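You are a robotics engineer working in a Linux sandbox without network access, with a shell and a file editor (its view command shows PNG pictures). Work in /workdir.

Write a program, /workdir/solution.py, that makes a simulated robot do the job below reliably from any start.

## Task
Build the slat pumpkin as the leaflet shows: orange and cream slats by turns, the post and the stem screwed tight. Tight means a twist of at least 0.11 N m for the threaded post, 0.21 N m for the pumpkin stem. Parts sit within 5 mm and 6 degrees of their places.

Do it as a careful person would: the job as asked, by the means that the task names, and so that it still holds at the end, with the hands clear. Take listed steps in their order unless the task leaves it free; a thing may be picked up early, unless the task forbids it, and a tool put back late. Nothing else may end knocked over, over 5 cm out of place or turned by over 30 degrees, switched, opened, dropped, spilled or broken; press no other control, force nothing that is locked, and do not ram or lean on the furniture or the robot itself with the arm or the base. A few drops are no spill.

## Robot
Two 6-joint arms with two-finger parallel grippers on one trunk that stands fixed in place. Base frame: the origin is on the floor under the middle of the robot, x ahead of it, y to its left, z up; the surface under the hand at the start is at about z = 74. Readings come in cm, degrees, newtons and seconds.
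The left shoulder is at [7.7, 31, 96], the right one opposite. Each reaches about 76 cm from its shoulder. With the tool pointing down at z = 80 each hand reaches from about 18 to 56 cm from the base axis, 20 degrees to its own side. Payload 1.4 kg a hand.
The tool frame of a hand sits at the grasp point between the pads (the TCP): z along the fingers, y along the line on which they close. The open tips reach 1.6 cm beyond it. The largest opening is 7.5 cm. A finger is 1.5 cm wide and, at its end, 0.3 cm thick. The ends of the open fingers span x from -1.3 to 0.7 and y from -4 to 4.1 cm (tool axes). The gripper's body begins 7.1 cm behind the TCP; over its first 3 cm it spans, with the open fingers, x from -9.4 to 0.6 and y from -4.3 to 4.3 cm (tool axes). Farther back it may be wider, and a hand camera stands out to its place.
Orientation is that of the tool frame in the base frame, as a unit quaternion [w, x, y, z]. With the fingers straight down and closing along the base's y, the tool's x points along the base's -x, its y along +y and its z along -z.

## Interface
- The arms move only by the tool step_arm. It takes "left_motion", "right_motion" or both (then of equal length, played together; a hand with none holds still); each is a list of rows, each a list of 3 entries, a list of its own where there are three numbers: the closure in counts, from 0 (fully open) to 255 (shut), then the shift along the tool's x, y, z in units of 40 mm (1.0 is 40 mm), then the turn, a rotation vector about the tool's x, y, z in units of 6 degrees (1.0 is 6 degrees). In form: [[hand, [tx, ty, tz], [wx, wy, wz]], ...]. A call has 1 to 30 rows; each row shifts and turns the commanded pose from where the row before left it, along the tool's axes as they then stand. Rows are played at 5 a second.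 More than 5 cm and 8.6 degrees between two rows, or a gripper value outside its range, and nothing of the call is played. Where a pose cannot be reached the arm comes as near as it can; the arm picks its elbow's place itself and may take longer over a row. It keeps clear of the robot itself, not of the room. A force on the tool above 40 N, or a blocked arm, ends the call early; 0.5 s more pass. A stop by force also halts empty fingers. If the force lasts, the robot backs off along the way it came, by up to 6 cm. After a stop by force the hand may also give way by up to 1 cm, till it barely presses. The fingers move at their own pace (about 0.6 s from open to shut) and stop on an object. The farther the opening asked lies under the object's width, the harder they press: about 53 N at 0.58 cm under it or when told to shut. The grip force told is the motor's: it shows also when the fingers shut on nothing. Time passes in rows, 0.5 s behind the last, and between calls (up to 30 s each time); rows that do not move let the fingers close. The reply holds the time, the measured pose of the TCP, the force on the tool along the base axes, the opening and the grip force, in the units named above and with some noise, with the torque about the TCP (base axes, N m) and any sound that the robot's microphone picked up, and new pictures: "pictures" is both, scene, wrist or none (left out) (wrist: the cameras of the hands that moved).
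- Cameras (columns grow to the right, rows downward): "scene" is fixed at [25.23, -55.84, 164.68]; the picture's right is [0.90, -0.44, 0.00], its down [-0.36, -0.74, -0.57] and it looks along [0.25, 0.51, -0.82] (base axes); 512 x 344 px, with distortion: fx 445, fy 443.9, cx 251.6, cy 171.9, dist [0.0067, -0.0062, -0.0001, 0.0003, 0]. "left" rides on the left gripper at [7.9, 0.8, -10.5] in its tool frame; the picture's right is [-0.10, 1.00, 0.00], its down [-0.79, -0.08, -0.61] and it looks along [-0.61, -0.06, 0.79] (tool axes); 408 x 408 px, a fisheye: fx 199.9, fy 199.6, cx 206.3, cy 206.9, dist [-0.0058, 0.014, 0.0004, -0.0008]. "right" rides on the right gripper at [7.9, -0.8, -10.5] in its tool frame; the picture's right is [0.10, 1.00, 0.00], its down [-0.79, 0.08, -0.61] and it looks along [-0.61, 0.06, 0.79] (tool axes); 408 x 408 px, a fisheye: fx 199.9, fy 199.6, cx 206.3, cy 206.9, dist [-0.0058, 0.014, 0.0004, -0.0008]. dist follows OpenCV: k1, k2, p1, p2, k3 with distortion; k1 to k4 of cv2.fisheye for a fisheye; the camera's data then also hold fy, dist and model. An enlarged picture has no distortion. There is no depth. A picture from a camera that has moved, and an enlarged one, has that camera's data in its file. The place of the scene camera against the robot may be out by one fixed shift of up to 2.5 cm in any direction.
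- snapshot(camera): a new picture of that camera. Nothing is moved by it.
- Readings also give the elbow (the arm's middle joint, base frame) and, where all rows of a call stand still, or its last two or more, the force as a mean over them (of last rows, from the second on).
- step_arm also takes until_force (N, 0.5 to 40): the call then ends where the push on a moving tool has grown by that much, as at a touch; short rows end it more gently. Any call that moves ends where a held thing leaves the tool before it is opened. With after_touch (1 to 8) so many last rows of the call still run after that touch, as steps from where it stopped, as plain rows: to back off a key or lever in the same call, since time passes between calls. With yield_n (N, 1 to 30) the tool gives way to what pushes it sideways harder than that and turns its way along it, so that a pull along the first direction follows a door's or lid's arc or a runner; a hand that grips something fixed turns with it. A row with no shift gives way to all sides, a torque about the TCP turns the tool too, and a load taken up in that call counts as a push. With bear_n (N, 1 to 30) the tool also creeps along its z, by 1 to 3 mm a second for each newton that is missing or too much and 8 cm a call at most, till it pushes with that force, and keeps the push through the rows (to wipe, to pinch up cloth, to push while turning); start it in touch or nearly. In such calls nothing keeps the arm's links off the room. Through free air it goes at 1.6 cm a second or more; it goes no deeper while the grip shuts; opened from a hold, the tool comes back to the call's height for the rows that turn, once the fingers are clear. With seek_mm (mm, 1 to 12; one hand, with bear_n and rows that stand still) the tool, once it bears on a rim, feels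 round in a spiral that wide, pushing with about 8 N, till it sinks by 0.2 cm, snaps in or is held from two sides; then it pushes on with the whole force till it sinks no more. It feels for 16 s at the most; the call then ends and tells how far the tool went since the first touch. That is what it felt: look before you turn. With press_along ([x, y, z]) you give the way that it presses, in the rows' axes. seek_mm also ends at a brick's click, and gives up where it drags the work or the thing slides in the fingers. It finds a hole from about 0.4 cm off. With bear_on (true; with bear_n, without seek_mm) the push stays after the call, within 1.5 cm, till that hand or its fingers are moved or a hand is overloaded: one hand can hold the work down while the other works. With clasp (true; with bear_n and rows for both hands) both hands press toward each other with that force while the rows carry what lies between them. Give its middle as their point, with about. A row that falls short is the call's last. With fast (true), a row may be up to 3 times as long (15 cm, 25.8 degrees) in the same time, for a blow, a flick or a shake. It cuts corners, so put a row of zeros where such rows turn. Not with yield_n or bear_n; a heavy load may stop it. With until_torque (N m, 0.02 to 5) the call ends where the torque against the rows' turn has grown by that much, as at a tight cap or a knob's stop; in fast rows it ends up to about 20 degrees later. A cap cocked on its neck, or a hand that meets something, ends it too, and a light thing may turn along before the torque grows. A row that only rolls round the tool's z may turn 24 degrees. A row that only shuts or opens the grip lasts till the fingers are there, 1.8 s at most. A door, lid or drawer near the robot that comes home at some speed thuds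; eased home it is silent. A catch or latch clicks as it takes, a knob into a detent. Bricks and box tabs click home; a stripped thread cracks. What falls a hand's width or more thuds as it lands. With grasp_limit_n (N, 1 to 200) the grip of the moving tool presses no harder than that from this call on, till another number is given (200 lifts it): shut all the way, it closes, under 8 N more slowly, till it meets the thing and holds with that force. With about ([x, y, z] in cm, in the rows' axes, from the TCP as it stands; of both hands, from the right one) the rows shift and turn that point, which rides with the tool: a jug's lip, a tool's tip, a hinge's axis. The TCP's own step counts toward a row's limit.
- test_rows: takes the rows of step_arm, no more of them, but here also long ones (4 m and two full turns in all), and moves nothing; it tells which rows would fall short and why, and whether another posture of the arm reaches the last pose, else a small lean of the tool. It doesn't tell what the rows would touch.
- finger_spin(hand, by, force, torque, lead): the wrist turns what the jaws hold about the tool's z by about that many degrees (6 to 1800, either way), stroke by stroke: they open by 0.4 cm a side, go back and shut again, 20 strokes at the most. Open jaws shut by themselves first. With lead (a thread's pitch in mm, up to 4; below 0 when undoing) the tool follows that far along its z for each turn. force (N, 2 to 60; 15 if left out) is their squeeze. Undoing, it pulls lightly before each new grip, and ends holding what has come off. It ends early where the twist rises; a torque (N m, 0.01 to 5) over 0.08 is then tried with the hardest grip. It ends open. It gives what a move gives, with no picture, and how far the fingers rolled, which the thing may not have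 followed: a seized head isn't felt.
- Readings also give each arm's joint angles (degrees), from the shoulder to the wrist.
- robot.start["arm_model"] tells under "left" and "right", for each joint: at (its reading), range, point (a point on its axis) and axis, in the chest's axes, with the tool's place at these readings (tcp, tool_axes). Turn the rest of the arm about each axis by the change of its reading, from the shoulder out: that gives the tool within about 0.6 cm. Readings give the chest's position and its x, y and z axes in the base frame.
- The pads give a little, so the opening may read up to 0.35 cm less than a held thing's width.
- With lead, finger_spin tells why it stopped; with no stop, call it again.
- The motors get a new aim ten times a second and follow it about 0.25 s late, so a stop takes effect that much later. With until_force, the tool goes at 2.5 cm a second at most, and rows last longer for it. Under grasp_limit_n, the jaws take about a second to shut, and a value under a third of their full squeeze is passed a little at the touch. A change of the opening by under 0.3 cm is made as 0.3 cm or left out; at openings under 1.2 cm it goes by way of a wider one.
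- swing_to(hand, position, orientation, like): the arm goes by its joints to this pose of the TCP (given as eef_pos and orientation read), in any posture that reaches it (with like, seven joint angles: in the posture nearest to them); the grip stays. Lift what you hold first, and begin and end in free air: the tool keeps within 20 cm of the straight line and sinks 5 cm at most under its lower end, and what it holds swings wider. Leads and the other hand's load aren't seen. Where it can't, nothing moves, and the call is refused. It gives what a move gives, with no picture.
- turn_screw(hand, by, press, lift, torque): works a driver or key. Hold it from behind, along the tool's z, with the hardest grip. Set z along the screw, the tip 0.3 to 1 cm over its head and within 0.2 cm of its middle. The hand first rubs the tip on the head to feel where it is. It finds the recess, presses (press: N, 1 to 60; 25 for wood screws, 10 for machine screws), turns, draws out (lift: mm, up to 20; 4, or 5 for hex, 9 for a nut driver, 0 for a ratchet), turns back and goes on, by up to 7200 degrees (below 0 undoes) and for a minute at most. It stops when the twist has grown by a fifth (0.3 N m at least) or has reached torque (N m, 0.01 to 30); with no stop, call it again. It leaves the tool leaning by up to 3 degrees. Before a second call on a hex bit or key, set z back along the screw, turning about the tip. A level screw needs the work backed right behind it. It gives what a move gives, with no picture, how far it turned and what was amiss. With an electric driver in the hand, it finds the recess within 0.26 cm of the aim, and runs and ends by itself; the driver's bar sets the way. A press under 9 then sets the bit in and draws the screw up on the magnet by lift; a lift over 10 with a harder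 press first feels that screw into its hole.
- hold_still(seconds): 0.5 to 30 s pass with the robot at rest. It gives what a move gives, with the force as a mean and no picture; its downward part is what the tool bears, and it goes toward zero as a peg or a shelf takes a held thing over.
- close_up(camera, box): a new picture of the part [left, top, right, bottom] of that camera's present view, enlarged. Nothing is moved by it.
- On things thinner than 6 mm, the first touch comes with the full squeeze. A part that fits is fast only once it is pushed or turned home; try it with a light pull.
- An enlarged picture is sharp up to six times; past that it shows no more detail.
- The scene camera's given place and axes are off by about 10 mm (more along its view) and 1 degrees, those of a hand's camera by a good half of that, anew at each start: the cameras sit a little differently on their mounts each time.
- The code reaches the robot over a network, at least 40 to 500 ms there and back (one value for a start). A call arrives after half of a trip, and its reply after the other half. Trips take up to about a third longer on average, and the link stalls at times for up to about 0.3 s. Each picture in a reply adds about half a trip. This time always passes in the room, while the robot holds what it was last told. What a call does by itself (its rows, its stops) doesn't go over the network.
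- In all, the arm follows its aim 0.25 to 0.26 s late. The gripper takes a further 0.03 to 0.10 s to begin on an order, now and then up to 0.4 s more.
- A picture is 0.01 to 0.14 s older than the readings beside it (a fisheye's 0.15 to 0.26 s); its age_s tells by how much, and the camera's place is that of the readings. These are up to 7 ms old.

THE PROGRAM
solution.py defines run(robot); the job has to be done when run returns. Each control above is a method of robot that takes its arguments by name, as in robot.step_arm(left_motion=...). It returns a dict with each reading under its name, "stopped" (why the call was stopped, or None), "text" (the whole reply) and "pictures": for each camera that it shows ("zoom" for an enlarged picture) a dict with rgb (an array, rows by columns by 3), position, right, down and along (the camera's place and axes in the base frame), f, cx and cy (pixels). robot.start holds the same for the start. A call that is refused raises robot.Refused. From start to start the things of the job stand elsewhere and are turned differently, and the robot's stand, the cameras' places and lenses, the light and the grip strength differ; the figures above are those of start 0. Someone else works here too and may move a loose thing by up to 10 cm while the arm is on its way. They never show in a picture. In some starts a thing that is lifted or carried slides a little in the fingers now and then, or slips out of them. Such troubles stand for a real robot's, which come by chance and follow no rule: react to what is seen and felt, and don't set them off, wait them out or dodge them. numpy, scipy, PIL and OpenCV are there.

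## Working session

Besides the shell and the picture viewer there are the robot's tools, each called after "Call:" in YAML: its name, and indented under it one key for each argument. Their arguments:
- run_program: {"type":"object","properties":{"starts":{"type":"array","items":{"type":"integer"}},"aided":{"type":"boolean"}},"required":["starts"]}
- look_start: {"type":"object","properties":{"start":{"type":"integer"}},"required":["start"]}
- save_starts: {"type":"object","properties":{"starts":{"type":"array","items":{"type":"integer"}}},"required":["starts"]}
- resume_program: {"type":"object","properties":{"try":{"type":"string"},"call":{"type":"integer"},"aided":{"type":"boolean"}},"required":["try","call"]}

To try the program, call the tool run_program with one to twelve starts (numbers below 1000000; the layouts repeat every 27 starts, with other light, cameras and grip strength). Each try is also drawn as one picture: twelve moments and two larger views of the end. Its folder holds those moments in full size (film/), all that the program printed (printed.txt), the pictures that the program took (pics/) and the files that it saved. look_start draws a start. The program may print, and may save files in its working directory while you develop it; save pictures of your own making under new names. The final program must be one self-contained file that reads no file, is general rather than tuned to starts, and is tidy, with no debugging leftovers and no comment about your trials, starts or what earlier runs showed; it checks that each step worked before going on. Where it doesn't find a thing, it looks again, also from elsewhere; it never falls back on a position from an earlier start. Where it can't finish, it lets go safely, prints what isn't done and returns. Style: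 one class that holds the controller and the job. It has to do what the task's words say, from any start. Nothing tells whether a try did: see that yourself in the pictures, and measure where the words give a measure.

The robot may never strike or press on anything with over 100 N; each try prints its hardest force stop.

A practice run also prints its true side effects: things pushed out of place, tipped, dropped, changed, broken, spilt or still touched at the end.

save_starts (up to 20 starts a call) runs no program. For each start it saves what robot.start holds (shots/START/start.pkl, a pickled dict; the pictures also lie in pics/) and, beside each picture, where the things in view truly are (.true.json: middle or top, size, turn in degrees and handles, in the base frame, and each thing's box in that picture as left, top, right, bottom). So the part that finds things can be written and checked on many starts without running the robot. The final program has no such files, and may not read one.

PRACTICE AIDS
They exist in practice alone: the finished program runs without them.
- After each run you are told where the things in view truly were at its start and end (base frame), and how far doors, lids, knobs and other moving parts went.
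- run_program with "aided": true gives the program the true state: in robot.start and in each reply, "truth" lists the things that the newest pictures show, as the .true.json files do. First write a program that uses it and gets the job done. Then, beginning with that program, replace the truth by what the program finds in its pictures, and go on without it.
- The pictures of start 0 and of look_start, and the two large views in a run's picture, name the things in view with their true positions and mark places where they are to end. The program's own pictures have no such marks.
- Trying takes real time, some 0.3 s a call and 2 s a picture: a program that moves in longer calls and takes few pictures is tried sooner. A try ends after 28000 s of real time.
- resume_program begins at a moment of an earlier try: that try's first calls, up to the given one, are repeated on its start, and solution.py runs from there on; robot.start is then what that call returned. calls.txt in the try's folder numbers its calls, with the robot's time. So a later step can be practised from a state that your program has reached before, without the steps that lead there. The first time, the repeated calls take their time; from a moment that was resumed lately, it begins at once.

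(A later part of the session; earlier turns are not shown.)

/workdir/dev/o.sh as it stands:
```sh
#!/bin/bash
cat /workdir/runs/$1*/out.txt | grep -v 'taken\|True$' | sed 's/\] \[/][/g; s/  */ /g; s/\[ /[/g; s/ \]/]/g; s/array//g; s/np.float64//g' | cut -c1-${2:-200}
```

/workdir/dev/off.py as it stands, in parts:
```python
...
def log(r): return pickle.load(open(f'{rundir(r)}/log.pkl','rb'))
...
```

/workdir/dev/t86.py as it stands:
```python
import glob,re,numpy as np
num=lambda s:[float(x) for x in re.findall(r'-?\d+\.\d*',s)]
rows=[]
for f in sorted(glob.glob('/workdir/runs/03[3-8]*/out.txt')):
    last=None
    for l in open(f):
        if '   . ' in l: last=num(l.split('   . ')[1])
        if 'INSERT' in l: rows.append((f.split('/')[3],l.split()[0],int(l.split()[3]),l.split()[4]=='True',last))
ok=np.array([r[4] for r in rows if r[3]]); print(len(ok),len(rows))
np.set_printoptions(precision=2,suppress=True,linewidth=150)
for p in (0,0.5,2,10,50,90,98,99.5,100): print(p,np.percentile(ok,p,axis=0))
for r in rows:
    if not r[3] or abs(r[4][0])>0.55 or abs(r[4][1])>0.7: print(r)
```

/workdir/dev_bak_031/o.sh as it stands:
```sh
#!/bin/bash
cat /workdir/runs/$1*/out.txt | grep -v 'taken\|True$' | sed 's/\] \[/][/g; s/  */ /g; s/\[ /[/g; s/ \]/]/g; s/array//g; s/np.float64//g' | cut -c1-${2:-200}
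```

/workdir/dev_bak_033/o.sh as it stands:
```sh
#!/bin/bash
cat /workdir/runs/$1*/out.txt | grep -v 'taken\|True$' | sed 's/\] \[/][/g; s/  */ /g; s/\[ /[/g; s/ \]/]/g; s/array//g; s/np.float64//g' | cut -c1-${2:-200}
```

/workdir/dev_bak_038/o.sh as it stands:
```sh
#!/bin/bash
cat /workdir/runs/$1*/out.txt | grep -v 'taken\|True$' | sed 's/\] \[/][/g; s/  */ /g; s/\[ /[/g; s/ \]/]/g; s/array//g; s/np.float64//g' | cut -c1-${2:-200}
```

```bash
cd /workdir/dev; ./o.sh 039_start70 200 | tail -14; ls ../runs/039_start70; cat ../runs/039_start70/printed.txt | tail; tail -5 ../runs/039_start70/calls.txt | cut -c1-250; df -h /workdir | tail -1; du -sh ../runs; free -m
```

```text
[689 1169] . [-0.26 0.16 -0.2][6. 10.2 0.2] F [-0.1 0.6 -4.3]
[690 1170] . [-0.11 -0.43 -0.33][5.1 10. -0.1] F [0.1 -0.1 -4.8]
[691 1172] . [0.35 -0.39 -0.5][4.9 9.3 -0.3] F [1.4 0.1 -5.3]
[692 1173] . [0.3 -0.36 -0.6][-0.1 8.5 0.1] F [0.8 -0.5 -1.6]
[693 1176] . [0.32 -0.18 -1.59][0.5 -0.2 -0.2] F [1.2 -0. -2.5]
[694 1178] . [0.28 -0.19 -1.65][0.1 -0.4 -0.1] F [0.3 -0.1 -3.2]
[701 1186] top (([29.74, -0.07, 91.8]), ([-0.11, 0.13, -36.76]))
[702 1186] T slotted disc [29.8, -0.4, 75.8] -144.0 0 [74.0, 77.6] {}
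[702 1186] T threaded post [29.8, -0.4, 84.1] -45.0 0 [76.4, 91.7] {}
[702 1186] STEP the leaf cap
[708 1198] part cap (([65.35, -4.52, 73.76]), ([0.09, 0.67, 69.45]))
[708 1198] PULL [65.35 -4.52 73.76]
[711 1208] part cap (([65.4 , -4.32, 73.81]), ([0.01, 0.33, 68.9]))
[719 1225] part cap (([60.74, -5.89, 73.67]), ([0.05, 0.66, 69.63]))
calls.txt
film
film.png
out.txt
pics
printed.txt
solution.py
718 1225.4 s close_up
719 1227.0 s close_up
720 1232.4 s step_arm
721 1235.1 s step_arm
722 1235.4 s close_up
/dev/vda        252G   19G   63G  23% /
17G	../runs
               total        used        free      shared  buff/cache   available
Mem:            3984         385        2882          13         956        3599
Swap:              0           0           0
```

View /workdir/runs/039_start73/film.png

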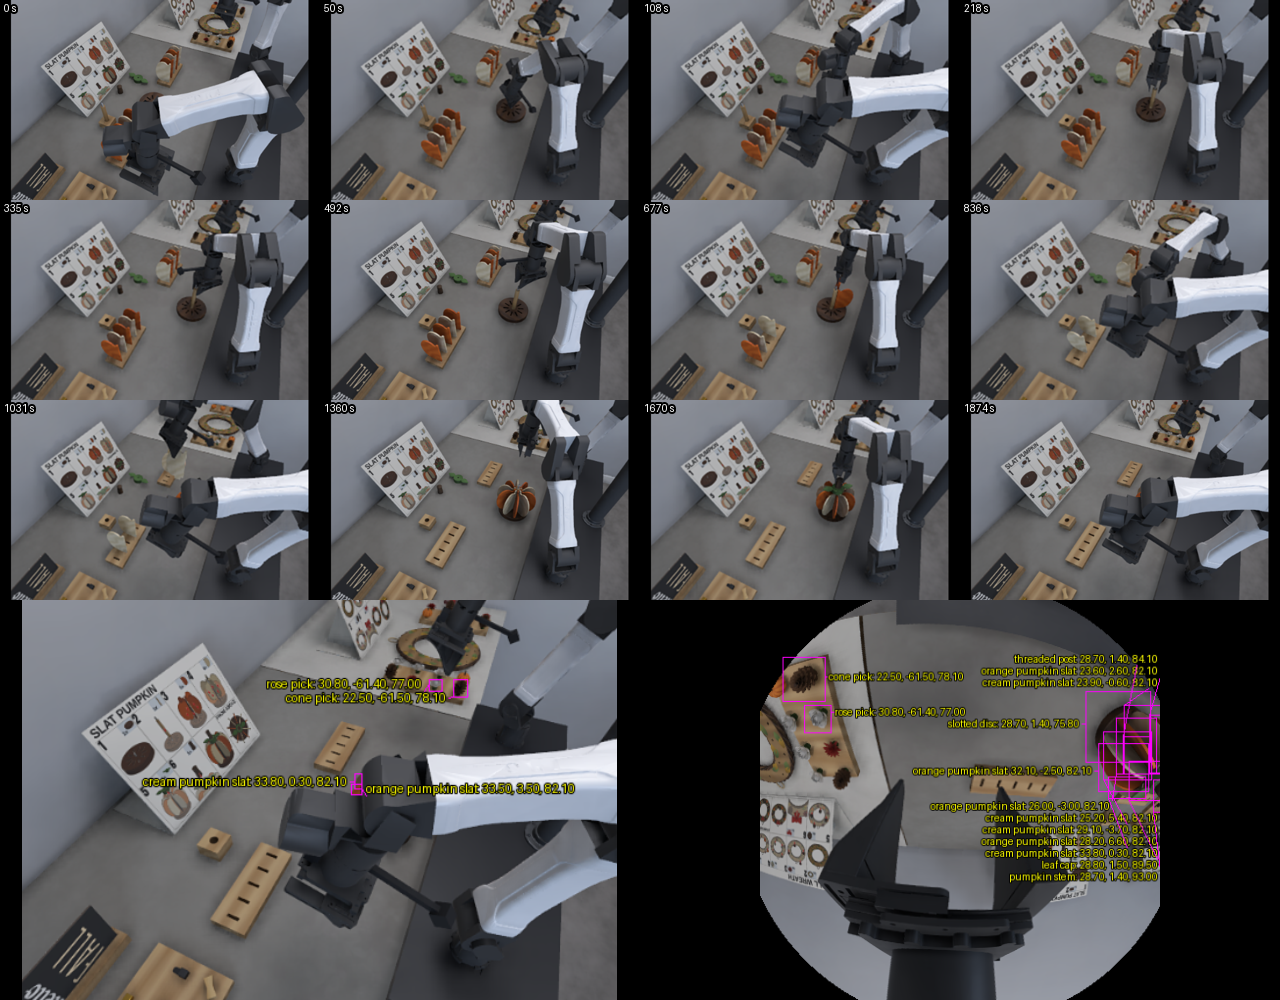

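```bash
cd /workdir/dev; for s in 45 49 55 56 73 57 60 66 70 71; do echo "== $s: $(grep -c 'INSERT.*False' ../runs/039_start$s/out.txt) failed inserts, $(grep -c 'peck' ../runs/039_start$s/out.txt) pecks, $(grep -c FINDWORK ../runs/039_start$s/out.txt) findwork, $(grep -c PULL ../runs/039_start$s/out.txt) pulls, $(grep -c 'GRIP' ../runs/039_start$s/out.txt) grips, $(grep -c 'None' ../runs/039_start$s/out.txt) None, $(grep -c 'DRAG' ../runs/039_start$s/out.txt) drags"; grep '   >' ../runs/039_start$s/out.txt | grep -v 'taken\|True$' | cut -c1-140 | sort -k3 | uniq -f2 -c | head -4; done; ./o.sh 039_start73 130 | grep twist
```

```text
== 45: 0 failed inserts, 3 pecks, 1 findwork, 0 pulls, 3 grips, 4 None, 1 drags
      1 [433 746]    > stopped in row 7 (right hand): the held thing left the tool; the commanded pose is now the measured one
== 49: 1 failed inserts, 4 pecks, 0 findwork, 0 pulls, 3 grips, 0 None, 1 drags
== 55: 0 failed inserts, 4 pecks, 0 findwork, 0 pulls, 3 grips, 0 None, 1 drags
      1 [24 46]    > right hand out of reach, approached as far as the arm can: row 29 (row 29: the arm would meet the robot's body; short by 0.9 cm
== 56: 2 failed inserts, 9 pecks, 0 findwork, 0 pulls, 3 grips, 1 None, 1 drags
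== 73: 3 failed inserts, 8 pecks, 0 findwork, 0 pulls, 3 grips, 0 None, 1 drags
== 57: 4 failed inserts, 4 pecks, 0 findwork, 0 pulls, 3 grips, 1 None, 2 drags
== 60: 2 failed inserts, 5 pecks, 1 findwork, 2 pulls, 3 grips, 3 None, 1 drags
== 66: 0 failed inserts, 4 pecks, 0 findwork, 1 pulls, 3 grips, 0 None, 1 drags
== 70: 4 failed inserts, 2 pecks, 0 findwork, 1 pulls, 1 grips, 3 None, 1 drags
== 71: 2 failed inserts, 4 pecks, 0 findwork, 1 pulls, 3 grips, 1 None, 1 drags
[114 240] twist 0.6 [0.05 0.07 0.04][29.36 -0.06] z 89.23 1.75
[128 270] twist 0.6 [0.08 0.05 0.07][29.54 -0.16] z 89.09 1.75
[142 302] twist 0.6 [0.09 0.05 0.03][29.44 -0.11] z 89.1 1.75
[156 332] twist 0.6 [0.06 0.08 0.06][29.5 -0.07] z 88.96 1.75
[170 362] twist 0.6 [0.07 0.05 0.06][29.44 -0.01] z 89.04 1.75
[184 393] twist 0.6 [0.11 0.08 0.05][29.46 -0.23] z 89.13 1.78
[198 423] twist 0.6 [0.02 0.08 0.05][29.37 -0.48] z 89.19 1.78
[212 453] twist 0.6 [0.09 0.16 0.23][28.68 -0.04] z 89.16 1.78
[226 484] twist 1.6 [0.22 0.27 0.37][28.81 0.27] z 88.86 1.78
[787 1534] twist 0.6 [0.11 0.08 0.09][28.93 -0.49] z 94.52 2.66
[801 1568] twist 0.6 [0.04 0.11 0.09][28.9 -0.46] z 94.36 2.66
[815 1604] twist 0.6 [0.05 0.11 0.02][28.92 -0.31] z 94.36 2.62
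[829 1639] twist 0.6 [-0.02 0.11 0.04][28.84 -0.3] z 94.42 2.62
[843 1674] twist 0.6 [0.04 0.04 0.03][28.89 -0.24] z 94.23 2.62
[857 1710] twist 0.6 [0.05 0.04 0.08][28.96 -0.19] z 94.19 2.62
[871 1745] twist 0.6 [0.12 0.02 0.03][28.93 -0.24] z 94.09 2.62
[885 1780] twist 0.6 [0.16 0.23 0.31][28.77 -0.01] z 94.3 2.59
[899 1816] twist 1.6 [0.29 0.28 0.35][28.63 0.61] z 94.34 2.59
[913 1851] twist 2.6 [0.39 0.42 0.4][28.88 1.18] z 94.14 2.59
```

```bash
cd /workdir/dev; ./o.sh 039_start45 170 | awk '/^\[4[1-6][0-9] /' | grep -v ' \. ' | head -40; sed -i 's/03\[3-8\]/039/; s/if not r\[3\] or.*: print/if not r[3]: print/' t86.py; python3 t86.py
```

```text
[424 730] top (([29.17, 1.05, 91.68]), ([-0.04, -0.01, 2.56]))
[425 730] T slotted disc [29.2, 1.2, 75.8] 111.0 0 [74.0, 77.6] {}
[425 730] T threaded post [29.2, 1.2, 84.1] -26.0 0 [76.4, 91.7] {}
[425 730] STEP the cream slats
[425 730] MOVE right [29.17 1.04] 3 by 33
[428 738] top (([29.1 , 1.02, 91.83]), ([-0.06, -0.08, 3.1]))
[433 746] > stopped in row 7 (right hand): the held thing left the tool; the commanded pose is now the measured one
[439 755] top None
[439 755] disc None
[439 755] FINDWORK [30. 0. 76.4]
[442 760] top None
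[442 760] disc None
[444 766] top (([28.11, 0.96, 91.71]), ([-0.1 , 0.13, 2.28]))
[445 766] top (([28.05, 0.86, 91.86]), ([0.23, 0.28, 2.17]))
[445 766] FOUND [28.04 0.87 76.4]
[445 766] MOVE right [28.04 0.87] 2 by 34
[448 775] top (([27.91, 0.97, 91.89]), ([-0. , 0.08, 2.05]))
[459 792] top (([29.43, -0.33, 91.91]), ([0.08, 0.24, 35.68]))
[459 792] MOVED [29.42 -0.33] 36
100 118
0 [-0.23 -0.93 -1.65 -1.1  -1.2  -0.8   0.1  -1.2  -9.2 ]
0.5 [-0.19 -0.88 -1.59 -0.95 -1.15 -0.8   0.1  -1.   -8.71]
2 [-0.15 -0.8  -1.44 -0.6  -0.71 -0.7   0.1  -0.8  -8.1 ]
10 [-0.06 -0.59 -1.33 -0.3  -0.5  -0.5   0.2  -0.6  -7.51]
50 [ 0.04  0.   -1.26  0.   -0.2  -0.1   0.6   0.   -4.3 ]
90 [ 0.27  0.64 -1.17  0.3   0.11  0.31  0.8   0.41 -3.  ]
98 [ 0.44  0.87 -1.07  0.5   0.3   0.5   1.    0.6  -2.7 ]
99.5 [ 0.66  1.12 -0.83  0.85  0.3   0.85  1.15  0.7  -2.65]
100 [ 0.82  1.31 -0.79  1.2   0.3   1.1   1.3   0.7  -2.6 ]
('039_start49', '[367', 1, False, [0.55, 1.96, -0.03, -3.4, 8.8, 0.3, 0.8, 2.1, -5.1])
('039_start56', '[273', -1, False, [-0.04, 0.2, -0.05, 0.1, 0.4, 0.4, 1.0, 1.1, -9.2])
('039_start56', '[556', 1, False, [0.17, 0.67, -0.62, -0.3, -0.5, 0.9, 1.2, -0.1, -6.1])
('039_start57', '[377', 1, False, [1.86, 0.81, -0.36, -0.1, -3.3, 0.4, 0.1, -0.4, -6.4])
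('039_start57', '[396', 1, False, [1.27, 0.4, -0.36, 0.5, -2.5, 0.0, 0.5, -0.7, -7.0])
('039_start57', '[524', -1, False, [-0.3, 0.0, -0.94, 0.6, 0.4, 0.3, 1.2, 0.6, -6.0])
('039_start57', '[587', 1, False, [0.98, 0.35, -0.03, 0.2, -2.4, 0.4, 0.9, -0.6, -7.1])
('039_start60', '[583', -1, False, [0.23, 0.58, 0.21, 0.6, -0.4, 0.7, 0.7, 0.9, -12.0])
('039_start60', '[642', -1, False, [1.27, -0.39, -0.43, -0.1, -2.2, -0.4, 0.5, 0.6, -6.8])
('039_start70', '[259', -1, False, [-0.06, 0.22, -0.09, 0.2, 0.6, 0.7, 0.9, 1.0, -13.1])
('039_start70', '[633', -1, False, [1.85, 0.16, 0.1, 0.2, -3.1, -0.6, 0.3, 0.5, -7.2])
('039_start70', '[654', -1, False, [1.52, -0.11, -0.51, 0.3, -2.7, -0.6, 0.2, 0.3, -6.2])
('039_start70', '[675', 1, False, [1.44, 0.03, -0.54, 0.1, -2.4, -0.2, 0.0, 0.4, -5.9])
('039_start71', '[389', 1, False, [0.2, 0.89, -0.52, -0.4, -0.8, 0.9, 1.0, -0.1, -6.0])
('039_start71', '[415', 1, False, [0.4, 1.29, -0.03, 0.5, -1.2, 0.5, 1.7, -0.4, -8.3])
('039_start73', '[279', -1, False, [-0.19, 0.03, -0.23, 0.3, 0.2, 0.2, 0.9, 1.0, -12.7])
('039_start73', '[414', 1, False, [0.2, 1.04, -0.16, -0.3, -1.0, 1.2, 1.4, -0.1, -7.2])
('039_start73', '[440', 1, False, [0.17, -0.02, 0.25, -0.1, -0.8, 0.2, 1.5, -0.3, -7.9])
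```

```bash
cd /workdir/dev; grep -H 'left the tool' ../runs/0*/out.txt | cut -c9-120; python3 - <<'E'
from off import *
L={e['n']:e for e in log('039_start45')}
for n in range(429,437):
    e=L[n]; r=e['reply']
    if 'right_width' in r: print(n,e['control'],len(e['kw'].get('right_motion',[])),r['time'],r['right_width'],r['right_finger_force'],r['right_force'],e['arms']['right']['hand'][:3,3],r['stopped'])
E
```

```text
037_start45/out.txt:[42 72]    > stopped in row 3 (left hand): the held thing left the tool; the commanded pose 
039_start45/out.txt:[433 746]    > stopped in row 7 (right hand): the held thing left the tool; the commanded po
429 step_arm 3 739.5 3.1 0.1 [5.3, 8.1, 1.7] [28.94  0.82 93.82] None
430 step_arm 6 741.4 3.1 0.0 [-0.5, -0.8, 0.7] [28.92  0.82 91.48] None
431 step_arm 1 742.8 0.62 55.0 [0.6, 1.3, 3.0] [28.9   0.81 91.35] None
432 step_arm 2 743.9 0.62 55.1 [0.3, 1.5, 2.6] [28.89  0.82 91.35] None
433 step_arm 13 746.0 0.0 41.0 [-1.0, -1.7, -0.8] [29.27  0.58 93.76] stopped in row 7 (right hand): the held thing left the tool; the commanded pose is now the measured one
434 step_arm 14 749.5 0.0 41.5 [0.4, -0.2, 2.6] [29.89 -0.11 91.34] None
435 step_arm 3 750.8 0.0 41.2 [-1.2, -3.0, -1.5] [29.89 -0.11 91.36] None
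436 step_arm 1 751.9 3.2 0.1 [-2.1, -1.9, -1.3] [30.34 -0.22 91.52] None
```

```bash
cd /workdir/dev; for s in 57 70 60; do echo == $s; ./o.sh 039_start$s 120 | grep 'held.*tab\|INSERT\|SLOT' | sed 's/held True //; s/INSERT//' | awk '{printf "%s%s", $0, (/False|True$/ ? "\n" : " | ")}' | cut -c1-260; done | head -60
```

```text
== 57
[252 471] SLOT 6 left -136 | [257 480] tab [-0.06 -0.01 -0.05] -0.6 T [0.08 -0.1 -0.26] 8 7 | [288 530] SLOT 8 left -66 | [293 537] tab [-0.01 0. -0.02] -0.5 T [0.12 -0.15 -0.3] 8 7 | [322 582] SLOT 0 left 5 | [327 589] tab [-0.01 0.01 0.04] -0.8 T [0.1 -0.08 
[385 679] tab [2.19 0. -1.1] -11.0 T [-0.33 0.01 -0.09] 2 2 | [396 698]  1 False
[404 708] tab [2.47 -0. -1.19] -12.7 T [-0.26 0.04 -0.13] 2 2 | [438 765] SLOT 4 right 150 | [443 775] tab [-0. -0.02 0.09] -0.9 T [0.1 0.13 -0.41] 9 7 | [493 858] SLOT 9 right 0 | [498 865] tab [-0.07 0. 0.13] -0.9 T [0.33 0.07 -0.56] 4 7 | [524 904]  -1 Fals
[532 915] tab [1.66 0.17 -0.71] -7.9 T [-0.47 0. -0.09] 3 1 | [569 973] SLOT 1 right 72 | [574 981] tab [-0.08 0. 0.11] -0.7 T [0.09 -0.01 -0.34] 8 6 | [587 1002]  1 False
[595 1012] tab [-0.09 0.01 0.11] -0.6 T [-0. -0.1 -0.36] 9 7 | [628 1063] SLOT 3 right 144 | [633 1073] tab [-0.21 0.01 0.27] -0.7 T [0.07 0.07 -0.41] 9 7 | [666 1127] SLOT 5 left -142 | [671 1137] tab [-0.08 -0. -0.04] -0.4 T [0.1 -0.18 -0.26] 8 7 | [703 1188
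== 70
[238 455] SLOT 6 left -149 | [243 465] tab [0.08 -0.09 -0.13] -0.2 T [0.05 -0.13 -0.34] 9 8 | [259 490]  -1 False
[267 500] tab [-0.07 -0.09 -0.05] 0.3 T [-0.43 -0. -0.32] 10 9 | [300 553] SLOT 8 left -79 | [305 561] tab [0.08 -0.05 -0.07] -0.4 T [0.28 0.16 -0.28] 9 7 | [337 612] SLOT 0 left -8 | [342 619] tab [0.43 -0.05 -0.23] -2.2 T [0.38 -0.11 -0.17] 6 5 | [378 676] S
[641 1093] tab [0.98 -0.09 -0.89] -4.0 T [0.13 0.22 0.2] 5 4 | [654 1115]  -1 False
[662 1126] tab [0.97 -0.07 -0.86] -4.1 T [0.18 0.16 0.22] 8 7 | [675 1148]  1 False
[683 1159] tab [0.94 -0.08 -0.77] -4.4 T [0.26 0.12 0.26] 3 2 | 
== 60
[238 428] SLOT 6 left -142 | [243 437] tab [0.17 -0.05 -0.07] -0.3 T [-0.07 -0.22 -0.27] 8 7 | [280 493] SLOT 8 left -69 | [285 500] tab [0.18 -0.05 -0.05] -0.6 T [0.23 0.16 -0.22] 8 7 | [319 550] SLOT 0 left 2 | [324 556] tab [0.1 -0.01 -0.] -0.6 T [0.28 -0.0
[591 954] tab [0.28 -0.04 -0.25] -0.8 T [-0.06 -0.19 -0.32] 9 8 | [626 1006] SLOT 7 left -72 | [631 1014] tab [0.23 -0.04 -0.4] -0.9 T [0.17 -0.06 0.19] 8 6 | [642 1032]  -1 False
[653 1049] SLOT 7 left -72 | [660 1066] tab [0.68 -0.01 -0.61] -3.0 T [0.01 0.16 0.4] 5 4 | 
```

```bash
cd /workdir/dev; ./o.sh 039_start70 120 | awk '/^\[6[1-9][0-9] /' | cut -d' ' -f1,3- | head -72
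```

```text
[610 top None
[610 disc (([29.71, -0.2 , 76.45]), ([-0.03, -0.01, -36.11]))
[613 held True tab [0.2 -0.09 -0.4] -1.0 T [0.24 0.25 0.05] 8 6
[614 disc (([29.65, -0.33, 76.5]), ([-0.08, -0.03, -36.47]))
[615 . [0.79 0.3 1.23][6.2 10.1 0.4] F [0.2 -0.6 3.6]
[616 . [-0.42 0.26 0.95][6.1 10.3 0.4] F [0.2 -0.4 2.1]
[617 . [-0.16 0.21 0.74][6. 9.9 -0.1] F [0.2 0.3 -3.7]
[618 . [-0.27 0.25 1.48][6.2 10.2 -0.1] F [0.1 -0. 0.9]
[619 . [-0. 0.19 0.24][5.9 9.7 0.2] F [0.3 0.4 -5.7]
[620 . [-0.48 0.31 0.97][6.2 10.7 -0.3] F [0.2 0. 2.3]
[621 . [-0.41 0.19 0.21][5.9 10.3 -0.] F [0.5 0.5 -6.2]
[622 . [-0.28 0.38 1.38][6.3 10.4 0.1] F [0.2 -0.1 1.2]
[623 . [-0.08 0.23 0.23][6.1 9.9 0.] F [0.3 0.4 -5.6]
[624 . [-0.08 0.08 0.22][5.9 9.9 0.] F [0.6 -0.7 -6.2]
[625 . [-0.06 0. 0.22][5.8 9.8 -0.] F [0.7 -1.2 -6.3]
[626 . [-0.05 -0.1 0.21][5.7 9.8 -0.] F [0.8 -1.6 -6.4]
[627 . [-0.01 -0.18 0.19][5.5 9.8 -0.1] F [0.9 -2.1 -6.4]
[628 . [0.01 -0.29 0.19][5.4 9.8 -0.1] F [1. -2.6 -6.5]
[629 . [0.05 -0.47 0.17][5.1 9.7 -0.1] F [1.1 -3. -6.6]
[630 . [0.21 -0.38 0.18][5.2 9.5 -0.1] F [1.9 0.1 -8.]
[631 . [1.53 -0.31 0.19][-0.6 6.9 -0.7] F [0.4 -0.1 -3.2]
[632 . [1.92 0.11 0.14][0.2 -3.1 -0.6] F [1. 0.5 -5.8]
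[633 . [1.85 0.16 0.1][0.2 -3.1 -0.6] F [0.3 0.5 -7.2]
[633 INSERT -1 False
[638 top None
[638 disc (([29.73, -0.2 , 76.43]), ([-0.03, -0.02, -36.15]))
[641 held True tab [0.98 -0.09 -0.89] -4.0 T [0.13 0.22 0.2] 5 4
[642 disc (([29.69, -0.35, 76.46]), ([-0.07, -0.03, -36.68]))
[643 . [1.08 -0.04 1.26][5.7 10.2 0.1] F [0.4 0. 1.9]
[644 . [-0.32 0.2 1.29][5.9 10.5 -0.] F [0.4 0.5 0.3]
[645 . [-0.09 -0.04 0.53][5.7 9.8 0.] F [0.3 -0.1 -0.2]
[646 . [0.09 0.23 1.62][6.1 9.6 -0.4] F [-0.5 0.8 -2.7]
[647 . [0.11 0.23 0.12][6. 9.5 0.1] F [-0.3 1.1 -5.5]
[648 . [-0.36 0.05 0.96][5.6 10. -0.3] F [0. -0.1 2.2]
[649 . [-0.31 0.18 -0.3][6. 9.7 0.2] F [-0.3 0.8 -3.6]
[650 . [-0.26 -0.31 -0.44][5.2 9.7 0.1] F [-0.1 0.1 -4.1]
[651 . [0.26 -0.32 -0.68][5.1 8.8 0.2] F [1.1 0.3 -4.2]
[652 . [0.69 -0.7 -0.32][-0.8 7.8 -0.6] F [0.6 -0.1 -3.1]
[653 . [1.58 -0.15 -0.47][0.2 -2.7 -0.6] F [0.9 0.4 -5.]
[654 . [1.52 -0.11 -0.51][0.3 -2.7 -0.6] F [0.2 0.3 -6.2]
[654 INSERT -1 False
[659 top (([29.75, -0.1 , 91.74]), ([-0.16, 0.16, -36.48]))
[662 held True tab [0.97 -0.07 -0.86] -4.1 T [0.18 0.16 0.22] 8 7
[663 disc (([29.65, -0.33, 76.53]), ([-0.09, -0.04, -36.61]))
[664 . [1.42 0.07 1.87][-6. 9.3 -0.3] F [-0.4 -0.2 -1.8]
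[665 . [0.02 -0.13 0.44][-5.8 9.8 -0.4] F [-0.1 0.5 5.7]
[666 . [0.17 -0.38 0.99][-6.3 9.4 -0.1] F [0.4 -0.2 -2.6]
[667 . [-0.45 -0.38 1.43][-6.4 10.1 -0.2] F [-0.2 0.6 -1.1]
[668 . [-0.28 -0.08 0.66][-6. 9.7 -0.1] F [0.3 0.4 -5.4]
[669 . [-0.28 -0.07 1.46][-6. 9.7 0.6] F [-0.4 0.1 -2.]
[670 . [-0.34 -0.31 -0.][-6.3 10. 0.2] F [0.5 0.2 -2.6]
[671 . [0.19 0.36 -0.41][-5.3 9.1 -0.2] F [0.3 0.9 -0.9]
[672 . [1.77 0.73 -0.55][-4.8 6.5 -0.3] F [0.7 0.4 -1.2]
[673 . [2.03 0.57 -0.48][0.5 6.5 -0.] F [0.5 0.5 -0.9]
[674 . [1.52 -0.01 -0.5][0.1 -2.4 -0.2] F [0.9 0.5 -4.8]
[675 . [1.44 0.03 -0.54][0.1 -2.4 -0.2] F [0. 0.4 -5.9]
[675 INSERT 1 False
[680 top None
[680 disc (([29.93, -0.42, 76.51]), ([-0.04, -0.03, -36.11]))
[683 held True tab [0.94 -0.08 -0.77] -4.4 T [0.26 0.12 0.26] 3 2
[684 disc (([29.67, -0.24, 76.45]), ([-0.07, -0.04, -36.51]))
[685 . [0.45 -0.18 1.6][5.9 10.8 -0.] F [0. -0.1 1.4]
[686 . [-0.32 -0.19 1.47][5.6 10. -0.4] F [0.2 0.2 -0.1]
[687 . [-0.26 0.08 0.5][6.1 10.1 0.4] F [-0.2 0.8 -3.4]
[688 . [-0.22 0.14 1.17][6. 10.1 0.2] F [-0.3 0.1 -0.8]
[689 . [-0.26 0.16 -0.2][6. 10.2 0.2] F [-0.1 0.6 -4.3]
[690 . [-0.11 -0.43 -0.33][5.1 10. -0.1] F [0.1 -0.1 -4.8]
[691 . [0.35 -0.39 -0.5][4.9 9.3 -0.3] F [1.4 0.1 -5.3]
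[692 . [0.3 -0.36 -0.6][-0.1 8.5 0.1] F [0.8 -0.5 -1.6]
[693 . [0.32 -0.18 -1.59][0.5 -0.2 -0.2] F [1.2 -0. -2.5]
[694 . [0.28 -0.19 -1.65][0.1 -0.4 -0.1] F [0.3 -0.1 -3.2]
```

```bash
cd /workdir/dev; cat > t90.py <<'E'
import glob,re,numpy as np
num=lambda s:[float(x) for x in re.findall(r'-?\d+\.\d*',s)]
for f in sorted(glob.glob('/workdir/runs/03[7-9]*/out.txt')+glob.glob('/workdir/runs/04*/out.txt')):
    S={'post':0,'cap':0,'stem':0}; sl=[]; first=False
    for l in open(f):
        m=re.search(r'held (post|cap|stem) \w+ (.*)',l)
        if m: S[m[1]]+=num(m[2])[2]
        if 'SLOT' in l: first=True
        if '] held' in l and 'tab' in l and first: sl.append(num(l.split('tab')[1])[2]); first=False
    if min(list(S.values())+sl+[0])<-0.35: print(f.split('/')[3],{k:round(v,1) for k,v in S.items()},np.round(sl,1).tolist())
E
python3 t90.py
```

```text
037_start42 {'post': -0.2, 'cap': 0.1, 'stem': 0.0} [-0.6, -0.2, -0.2, 0.0, 0.0, -0.6, -0.1, -0.3, -0.7, -0.3]
037_start47 {'post': -0.2, 'cap': 0.1, 'stem': -0.0} [-0.0, 0.0, 0.2, 0.0, -0.0, 0.1, -0.4, -0.1, -0.5, 0.0]
038_start45 {'post': -0.0, 'cap': -0.0, 'stem': -0.0} [-0.1, -0.1, -1.2, -0.5, -0.0, -0.0, -0.1, -0.2, -0.1, 0.2]
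038_start48 {'post': -0.1, 'cap': 0.1, 'stem': -0.1} [-0.4, -0.2, -0.9, 0.0, -0.1, 0.0, -0.0, -0.1, -0.2, -0.8]
038_start49 {'post': -0.4, 'cap': 0.1, 'stem': 0} [0.0, 0.0, -0.4, -0.3, -0.1, -0.6, -0.5, -0.0, -0.3, -0.0]
038_start51 {'post': -0.1, 'cap': 0.1, 'stem': 0.0} [-0.1, -0.2, -0.6, -0.0, 0.0, 0.0, 0.0, -0.0, -0.1, -0.4]
039_start45 {'post': -0.1, 'cap': -0.1, 'stem': 0.0} [-0.1, -0.1, -0.0, 0.0, -0.9, 0.0, -0.1, -0.0, -0.2, -0.3]
039_start49 {'post': -0.5, 'cap': 0.1, 'stem': 0.0} [0.0, -0.6, -0.0, -0.3, -0.0, 0.0, -0.1, -0.2, -0.1, -0.1]
039_start55 {'post': -0.2, 'cap': 0.1, 'stem': 0.1} [-0.2, -0.1, -0.7, 0.1, -0.3, 0.1, -0.0, -0.1, -0.5, -0.2]
039_start57 {'post': 0.0, 'cap': 0.0, 'stem': 0.1} [-0.0, -0.0, 0.0, -1.2, 0.1, 0.1, 0.1, 0.3, -0.0, -0.5]
039_start60 {'post': -0.1, 'cap': -0.0, 'stem': 0.0} [-0.1, -0.0, -0.0, -1.1, -0.1, 0.0, -0.8, -0.8, -0.0, -0.4, -0.6]
039_start70 {'post': -0.0, 'cap': 0, 'stem': 0} [-0.1, -0.1, -0.2, -0.4, -0.3, -0.0, -0.1, -0.5, -0.6, -0.4]
039_start71 {'post': -0.1, 'cap': -1.3, 'stem': -0.1} [-0.0, -0.1, -0.0, 0.1, -0.4, -0.3, -0.3, 0.0, -0.1, -0.1]
039_start73 {'post': 0.1, 'cap': 0.0, 'stem': 0.0} [-1.2, -0.3, 0.0, -0.0, -0.8, 0.0, -0.0, -0.1, -0.1, -0.1]
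```

```bash
cd /workdir/dev; ./o.sh 039_start71 170 | awk '/STEP the leaf/,/STEP the stem/' | cut -d' ' -f1,3-; cat t63.py | head -20
```

```text
[710 STEP the leaf cap
[714 part cap (([63.2 , -22.81, 73.69]), ([0.18, 0.33, 100.42]))
[714 PULL [63.2 -22.81 73.69]
[717 part cap (([63.26, -22.46, 73.76]), ([0.15, 0.27, 100.38]))
[725 part cap (([57.85, -23.33, 73.72]), ([0.16, 0.33, 97.53]))
[728 part cap (([57.89, -23.1 , 73.83]), ([0.06, 0.42, 97.51]))
[734 GRIP cap right -73 16 5.23 [-0.09 0. -0.22]
[738 top (([29.4 , -0.13, 91.79]), ([0.1 , 0.04, 31.14]))
[738 held cap True [0.03 -0.09 -1.32][-1.37 1. 3.66]
[738 mate miss [-0.1 0.09 2.98] mid [-0.1 0.06] lean [0.14 -1.31] T [-0.1 0.1] 3 93.7
[740 top (([29.39, -0.1 , 91.8]), ([0.17, 0.03, 31.18]))
[740 held cap True [0.03 -0.02 0.02][-0.7 -0.34 -0.]
[740 mate miss [0.03 -0.17 2.19] mid [0.04 -0.18] lean [0.61 -0.55] T [0. -0.1] 2 92.9
[742 peck [29.6 -0.11 90.8] aimed [29.38 -0.1 90.8]
[743 top (([29.39, -0.06, 91.78]), ([0.14, 0.05, 31.06]))
[743 held cap True [0.02 0. 0.01][-0.39 -0.09 0.07]
[743 mate miss [0.2 -0.06 0.02] mid [0.19 -0.07] lean [-0.03 -0.45] T [0.2 0.] 1 90.8
[745 peck [29.29 -0.07 89.99] aimed [29.25 -0.06 90.8]
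[746 top (([29.42, -0.05, 91.8]), ([0.14, -0.02, 31.08]))
[746 held cap True [0.02 -0. 0.01][-0.28 -0.2 -0.06]
[746 mate miss [-0.14 -0.03 -0.8] mid [-0.13 -0.04] lean [0.49 -0.53] T [-0.1 0.1] 1 89.9
[746 ONSTUD cap
[754 top (([29.43, -0.11, 91.62]), ([0.33, -0.31, -148.87]))
[755 T slotted disc [29.4, -0.1, 75.8] 175.0 0 [74.0, 77.6] {}
[755 T threaded post [29.4, -0.1, 84.1] 1.0 0 [76.4, 91.7] {}
[755 STEP the stem
from off import *
import sys
ims=[];lab=[]
for a in sys.argv[1:]:
    r,ns=a.split(':'); L={e['n']:e for e in log(r)}
    for n in map(int,ns.split(',')):
        e=L[n]; v=pic(e); im=np.clip(v.rgb*1.15,0,255).astype(np.uint8)
        if 'fit' in e and e['fit'][1] is not None:
            k,p=e['fit']; overlay(v,np.vstack([slot_edges(range(10)),DISC_EDGES]) if isinstance(k,str) else k,p,im=im)
        if 'fit2' in e:
            E,P=e['fit2']; hand=e['arms'][e['kw']['camera']]['hand']
            if 'held0' in e: overlay(v,E,hand@e['held0'],(255,0,0),im)
            overlay(v,E,P,(0,255,255),im)
        ims.append(im); lab.append(f'{r[4:]} {n}')
mont(ims,cols=3,labels=lab)
```

```bash
cd /workdir/dev; f(){ ./o.sh $1 110 | awk -v a=$2 -v b=$3 '{n=substr($1,2)+0} n>=a&&n<=b' | cut -d' ' -f1,3- | sed 's/\]\[.*\] F/] F/'; }; f 039_start56 256 290 | grep -v 'disc\|top' | head -32; echo; f 039_start73 395 465 | grep -v 'disc\|top' | head -56
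```

```text
[257 held True tab [0.05 -0.03 -0.1] -0.7 T [-0.1 -0.06 -0.46] 9 7
[259 . [1.07 0.27 1.69] F [-0.3 0.3 -0.5]
[260 . [-0.16 -0.06 1.46] F [0. -0.1 -0.2]
[261 . [-0.3 0.7 0.43] F [-0.3 0.5 -3.1]
[262 . [-0.26 -0.13 1.06] F [0.6 -0.7 1.6]
[263 . [-0.25 0.35 0.17] F [-0.5 1.2 -6.1]
[264 . [-0.25 0.27 0.15] F [-0.2 0. -6.7]
[265 . [-0.29 0.21 0.14] F [-0.1 -0.6 -6.3]
[266 . [-0.29 0.12 0.13] F [0. -1.1 -6.5]
[267 . [-0.34 -0.12 0.1] F [0.2 -1.6 -6.5]
[268 . [-0.41 -0.23 0.08] F [0.3 -2.1 -6.5]
[269 . [-0.42 -0.35 0.06] F [0.4 -2.5 -6.7]
[270 . [-0.16 -0.06 0.09] F [1.2 0.5 -8.]
[271 . [-0.12 0.09 0.09] F [1.1 -0.4 -3.9]
[272 . [-0.08 0.2 -0.02] F [1.8 1.2 -7.9]
[273 . [-0.04 0.2 -0.05] F [1. 1.1 -9.2]
[273 INSERT -1 False
[281 held True tab [-0.01 -0.01 -0.1] -0.2 T [-0.21 0.04 -0.47] 10 9
[283 . [1.04 0.2 1.65] F [-0.3 0.5 -1.1]
[284 . [-0.06 0.02 1.38] F [-0.1 -0.1 -0.5]
[285 . [-0.21 0.71 0.61] F [-0.6 0.7 -4.3]
[286 . [-0.42 -0.18 1.22] F [0.6 -0.6 1.2]
[287 . [-0.29 0.07 -0.35] F [0.3 0.2 -2.7]
[288 . [-0.2 -0.11 -0.5] F [0.5 -1. -2.9]
[289 . [-0.21 -0.17 -0.52] F [0.6 -1.6 -2.7]
[290 . [-0.24 -0.29 -0.55] F [0.7 -2. -2.9]

[397 held True tab [0.05 0.03 -0.04] -0.6 T [0.29 0.12 -0.27] 9 7
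[399 . [1.03 -0.38 1.08] F [0.4 0.3 2.]
[400 . [-0.16 -0.14 0.99] F [0.3 0. 1.]
[401 . [-0.21 -0.57 0.66] F [0.6 0. -1.]
[402 . [-0.49 -0.17 0.95] F [-0.1 0.9 2.]
[403 . [0.01 -0.03 0.05] F [0.3 0. -4.5]
[404 . [-0.41 0. 1.2] F [0.1 0.2 1.6]
[405 . [-0.32 -0.24 0.11] F [0.2 -0.5 -4.5]
[406 . [-0.31 -0.07 0.08] F [0.4 0.6 -4.8]
[407 . [-0.27 0.03 0.07] F [0.5 1.1 -4.9]
[408 . [-0.17 0.31 0.02] F [0.6 1.4 -4.7]
[409 . [-0.17 0.34 0.01] F [0.7 1.9 -4.7]
[410 . [0.16 1.38 -0.12] F [0.5 1.6 -4.6]
[411 . [0.16 1. -0.13] F [1.6 -0.7 -5.8]
[412 . [0.19 1.21 -0.18] F [1.1 0.3 -2.]
[413 . [0.23 1.03 -0.12] F [2.4 -0.2 -6.6]
[414 . [0.2 1.04 -0.16] F [1.4 -0.1 -7.2]
[414 INSERT 1 False
[422 held True tab [0.01 0.03 -0.03] -0.5 T [0.39 0.02 -0.26] 9 7
[424 . [1.04 -0.13 1.45] F [0.4 0. 0.9]
[425 . [-0.15 0.1 1.17] F [0.2 -0.2 0.4]
[426 . [-0. -0.5 0.91] F [0.3 -0.8 -5.4]
[427 . [-0.77 -0.09 0.92] F [0. 0.8 1.8]
[428 . [-0.11 -0.07 0.58] F [0.6 -0.3 -6.7]
[429 . [-0.56 -0.21 0.83] F [-0.4 0.1 1.6]
[430 . [-0.3 -0.13 0.54] F [0.5 -0.2 -6.]
[431 . [-0.25 0.06 0.49] F [0.7 0.9 -6.5]
[432 . [-0.22 0.12 0.51] F [0.8 1.4 -6.7]
[433 . [-0.18 0.17 0.5] F [0.8 1.9 -6.6]
[434 . [-0.14 0.26 0.49] F [0.9 2.4 -6.7]
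[435 . [-0.11 0.36 0.5] F [1. 2.8 -6.9]
[436 . [-0.06 0.48 0.49] F [1.1 3.3 -6.8]
[437 . [0.06 0.27 0.47] F [2. 0.3 -7.9]
[438 . [0.27 0.14 0.48] F [0.8 0.3 -2.5]
[439 . [0.21 0.01 0.28] F [2.3 -0.4 -6.6]
[440 . [0.17 -0.02 0.25] F [1.5 -0.3 -7.9]
[440 INSERT 1 False
[448 held True tab [0.69 0. -0.28] -3.9 T [0.29 0.08 -0.37] 4 3
[450 . [1.3 -0.19 1.93] F [-0.5 0.4 -0.7]
[451 . [-0.25 0.2 0.8] F [0.4 -0.1 2.5]
[452 . [-0.16 0.03 0.51] F [0.2 -0. 0.1]
[453 . [-0.25 0.33 1.32] F [-0.2 0.5 -0.7]
[454 . [-0.09 0.26 0.11] F [0.2 0.4 -5.2]
[455 . [-0.12 0.08 0.09] F [0.4 -0.7 -5.4]
[456 . [-0.12 -0.34 0.07] F [0.6 -0.9 -5.5]
[457 . [0.16 -0.04 -0.25] F [1.7 -0.2 -5.3]
[458 . [0.05 -0.21 -0.51] F [1.5 -0.6 -0.7]
[459 . [0.13 -0. -1.18] F [1.4 -0.1 -2.7]
[460 . [0.08 -0.04 -1.22] F [0.6 -0. -4.]
```

```bash
cd /workdir/dev; ./o.sh 039_start57 130 | grep 'twist\|DRAG\|None' | cut -d' ' -f1,3-; echo; ./o.sh 039_start60 130 | grep -A6 -B3 'FINDWORK' | cut -d' ' -f1,3-;  for s in 45 49 55 56 60 66 71; do echo $s $(./o.sh 039_start$s 130 | grep twist | awk '{print $4}' | tr '\n' ' '); done
```

```text
[24 DRAG False [49.16 -3.57 76.4]
[41 DRAG True [29.67 0.24 76.4]
[123 twist 0.6 [0.1 0.05 0.05][30.22 -0.77] z 89.14 1.78
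[137 twist 0.6 [0.05 0.05 0.01][29.87 -0.57] z 89.21 1.75
[151 twist 0.6 [0.07 0.03 0.05][29.42 -0.38] z 89.03 1.78
[165 twist 0.6 [0.04 0.06 0.05][29.38 -0.19] z 89.13 1.78
[179 twist 0.6 [0.1 0.03 0.03][29.26 -0.12] z 89.08 1.78
[193 twist 0.6 [0.09 0.06 0.07][29.39 -0.] z 89.11 1.75
[207 twist 0.6 [0.08 0.09 0.1][29.3 -0.14] z 89.24 1.75
[221 twist 0.6 [0.06 0.16 0.14][29.01 0.03] z 89.03 1.78
[235 twist 1.6 [0.2 0.32 0.24][28.98 0.16] z 88.86 1.75
[766 part stem None
[804 twist 0.6 [0.07 0.05 0.04][29.2 0.02] z 94.25 2.71
[818 twist 0.6 [0.12 0.04 0.04][29.13 0.09] z 94.14 2.74
[832 twist 0.6 [0.12 0.1 0.06][29.08 0.06] z 94.21 2.67
[846 twist 0.6 [0.06 0.06 0.11][29.18 -0.17] z 94.21 2.64
[860 twist 0.6 [0.11 0.05 0.06][29.12 -0.22] z 93.87 2.74
[874 twist 0.6 [0.09 0.04 0.09][29.1 -0.2] z 93.96 2.67
[888 twist 0.6 [0.07 0.05 0.04][29.05 -0.23] z 94.02 2.64
[902 twist 0.6 [0.14 0.16 0.22][28.53 0.06] z 94.22 2.57
[916 twist 1.6 [0.25 0.33 0.34][27.87 -0.24] z 94.07 2.57
[930 twist 2.6 [0.4 0.37 0.47][26.99 -0.17] z 94.1 2.57

[642 INSERT -1 False
[647 top None
[647 disc None
[648 FINDWORK [28.63 0.16 76.4]
[652 top (([28.87, -0.46, 91.66]), ([0.04, 0.2 , 33.]))
[653 top (([28.69, -0.23, 91.85]), ([0.15, 0.25, 35.55]))
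[653 FOUND [28.68 -0.22 76.4]
[653 SLOT 7 left -72
[657 top (([28.6 , 0.25, 91.65]), ([0.07, 0.3 , 35.79]))
[660 held True tab [0.68 -0.01 -0.61] -3.0 T [0.01 0.16 0.4] 5 4
45 0.6 0.6 0.6 0.6 0.6 0.6 0.6 0.6 1.6 0.6 0.6 0.6 0.6 0.6 0.6 0.6 0.6 1.6 2.6
49 0.6 0.6 0.6 0.6 0.6 0.6 0.6 0.6 1.6 0.6 0.6 0.6 0.6 0.6 0.6 0.6 0.6 1.6 2.6
55 0.6 0.6 0.6 0.6 0.6 0.6 0.6 0.6 1.6 0.6 0.6 0.6 0.6 0.6 0.6 0.6 0.6 1.6 2.6
56 0.6 0.6 0.6 0.6 0.6 0.6 0.6 0.6 1.6 0.6 0.6 0.6 0.6 0.6 0.6 0.6 0.6 1.6 2.6
60 0.6 0.6 0.6 0.6 0.6 0.6 0.6 0.6 1.6 0.6 0.6 0.6 0.6 0.6 0.6 0.6 0.6 1.6 2.6
66 0.6 0.6 0.6 0.6 0.6 0.6 0.6 0.6 1.6 0.6 0.6 0.6 0.6 0.6 0.6 0.6 0.6 1.6 2.6
71 0.6 0.6 0.6 0.6 0.6 0.6 0.6 0.6 1.6 0.6 0.6 0.6 0.6 0.6 0.6 0.6 0.6 1.6 2.6
```

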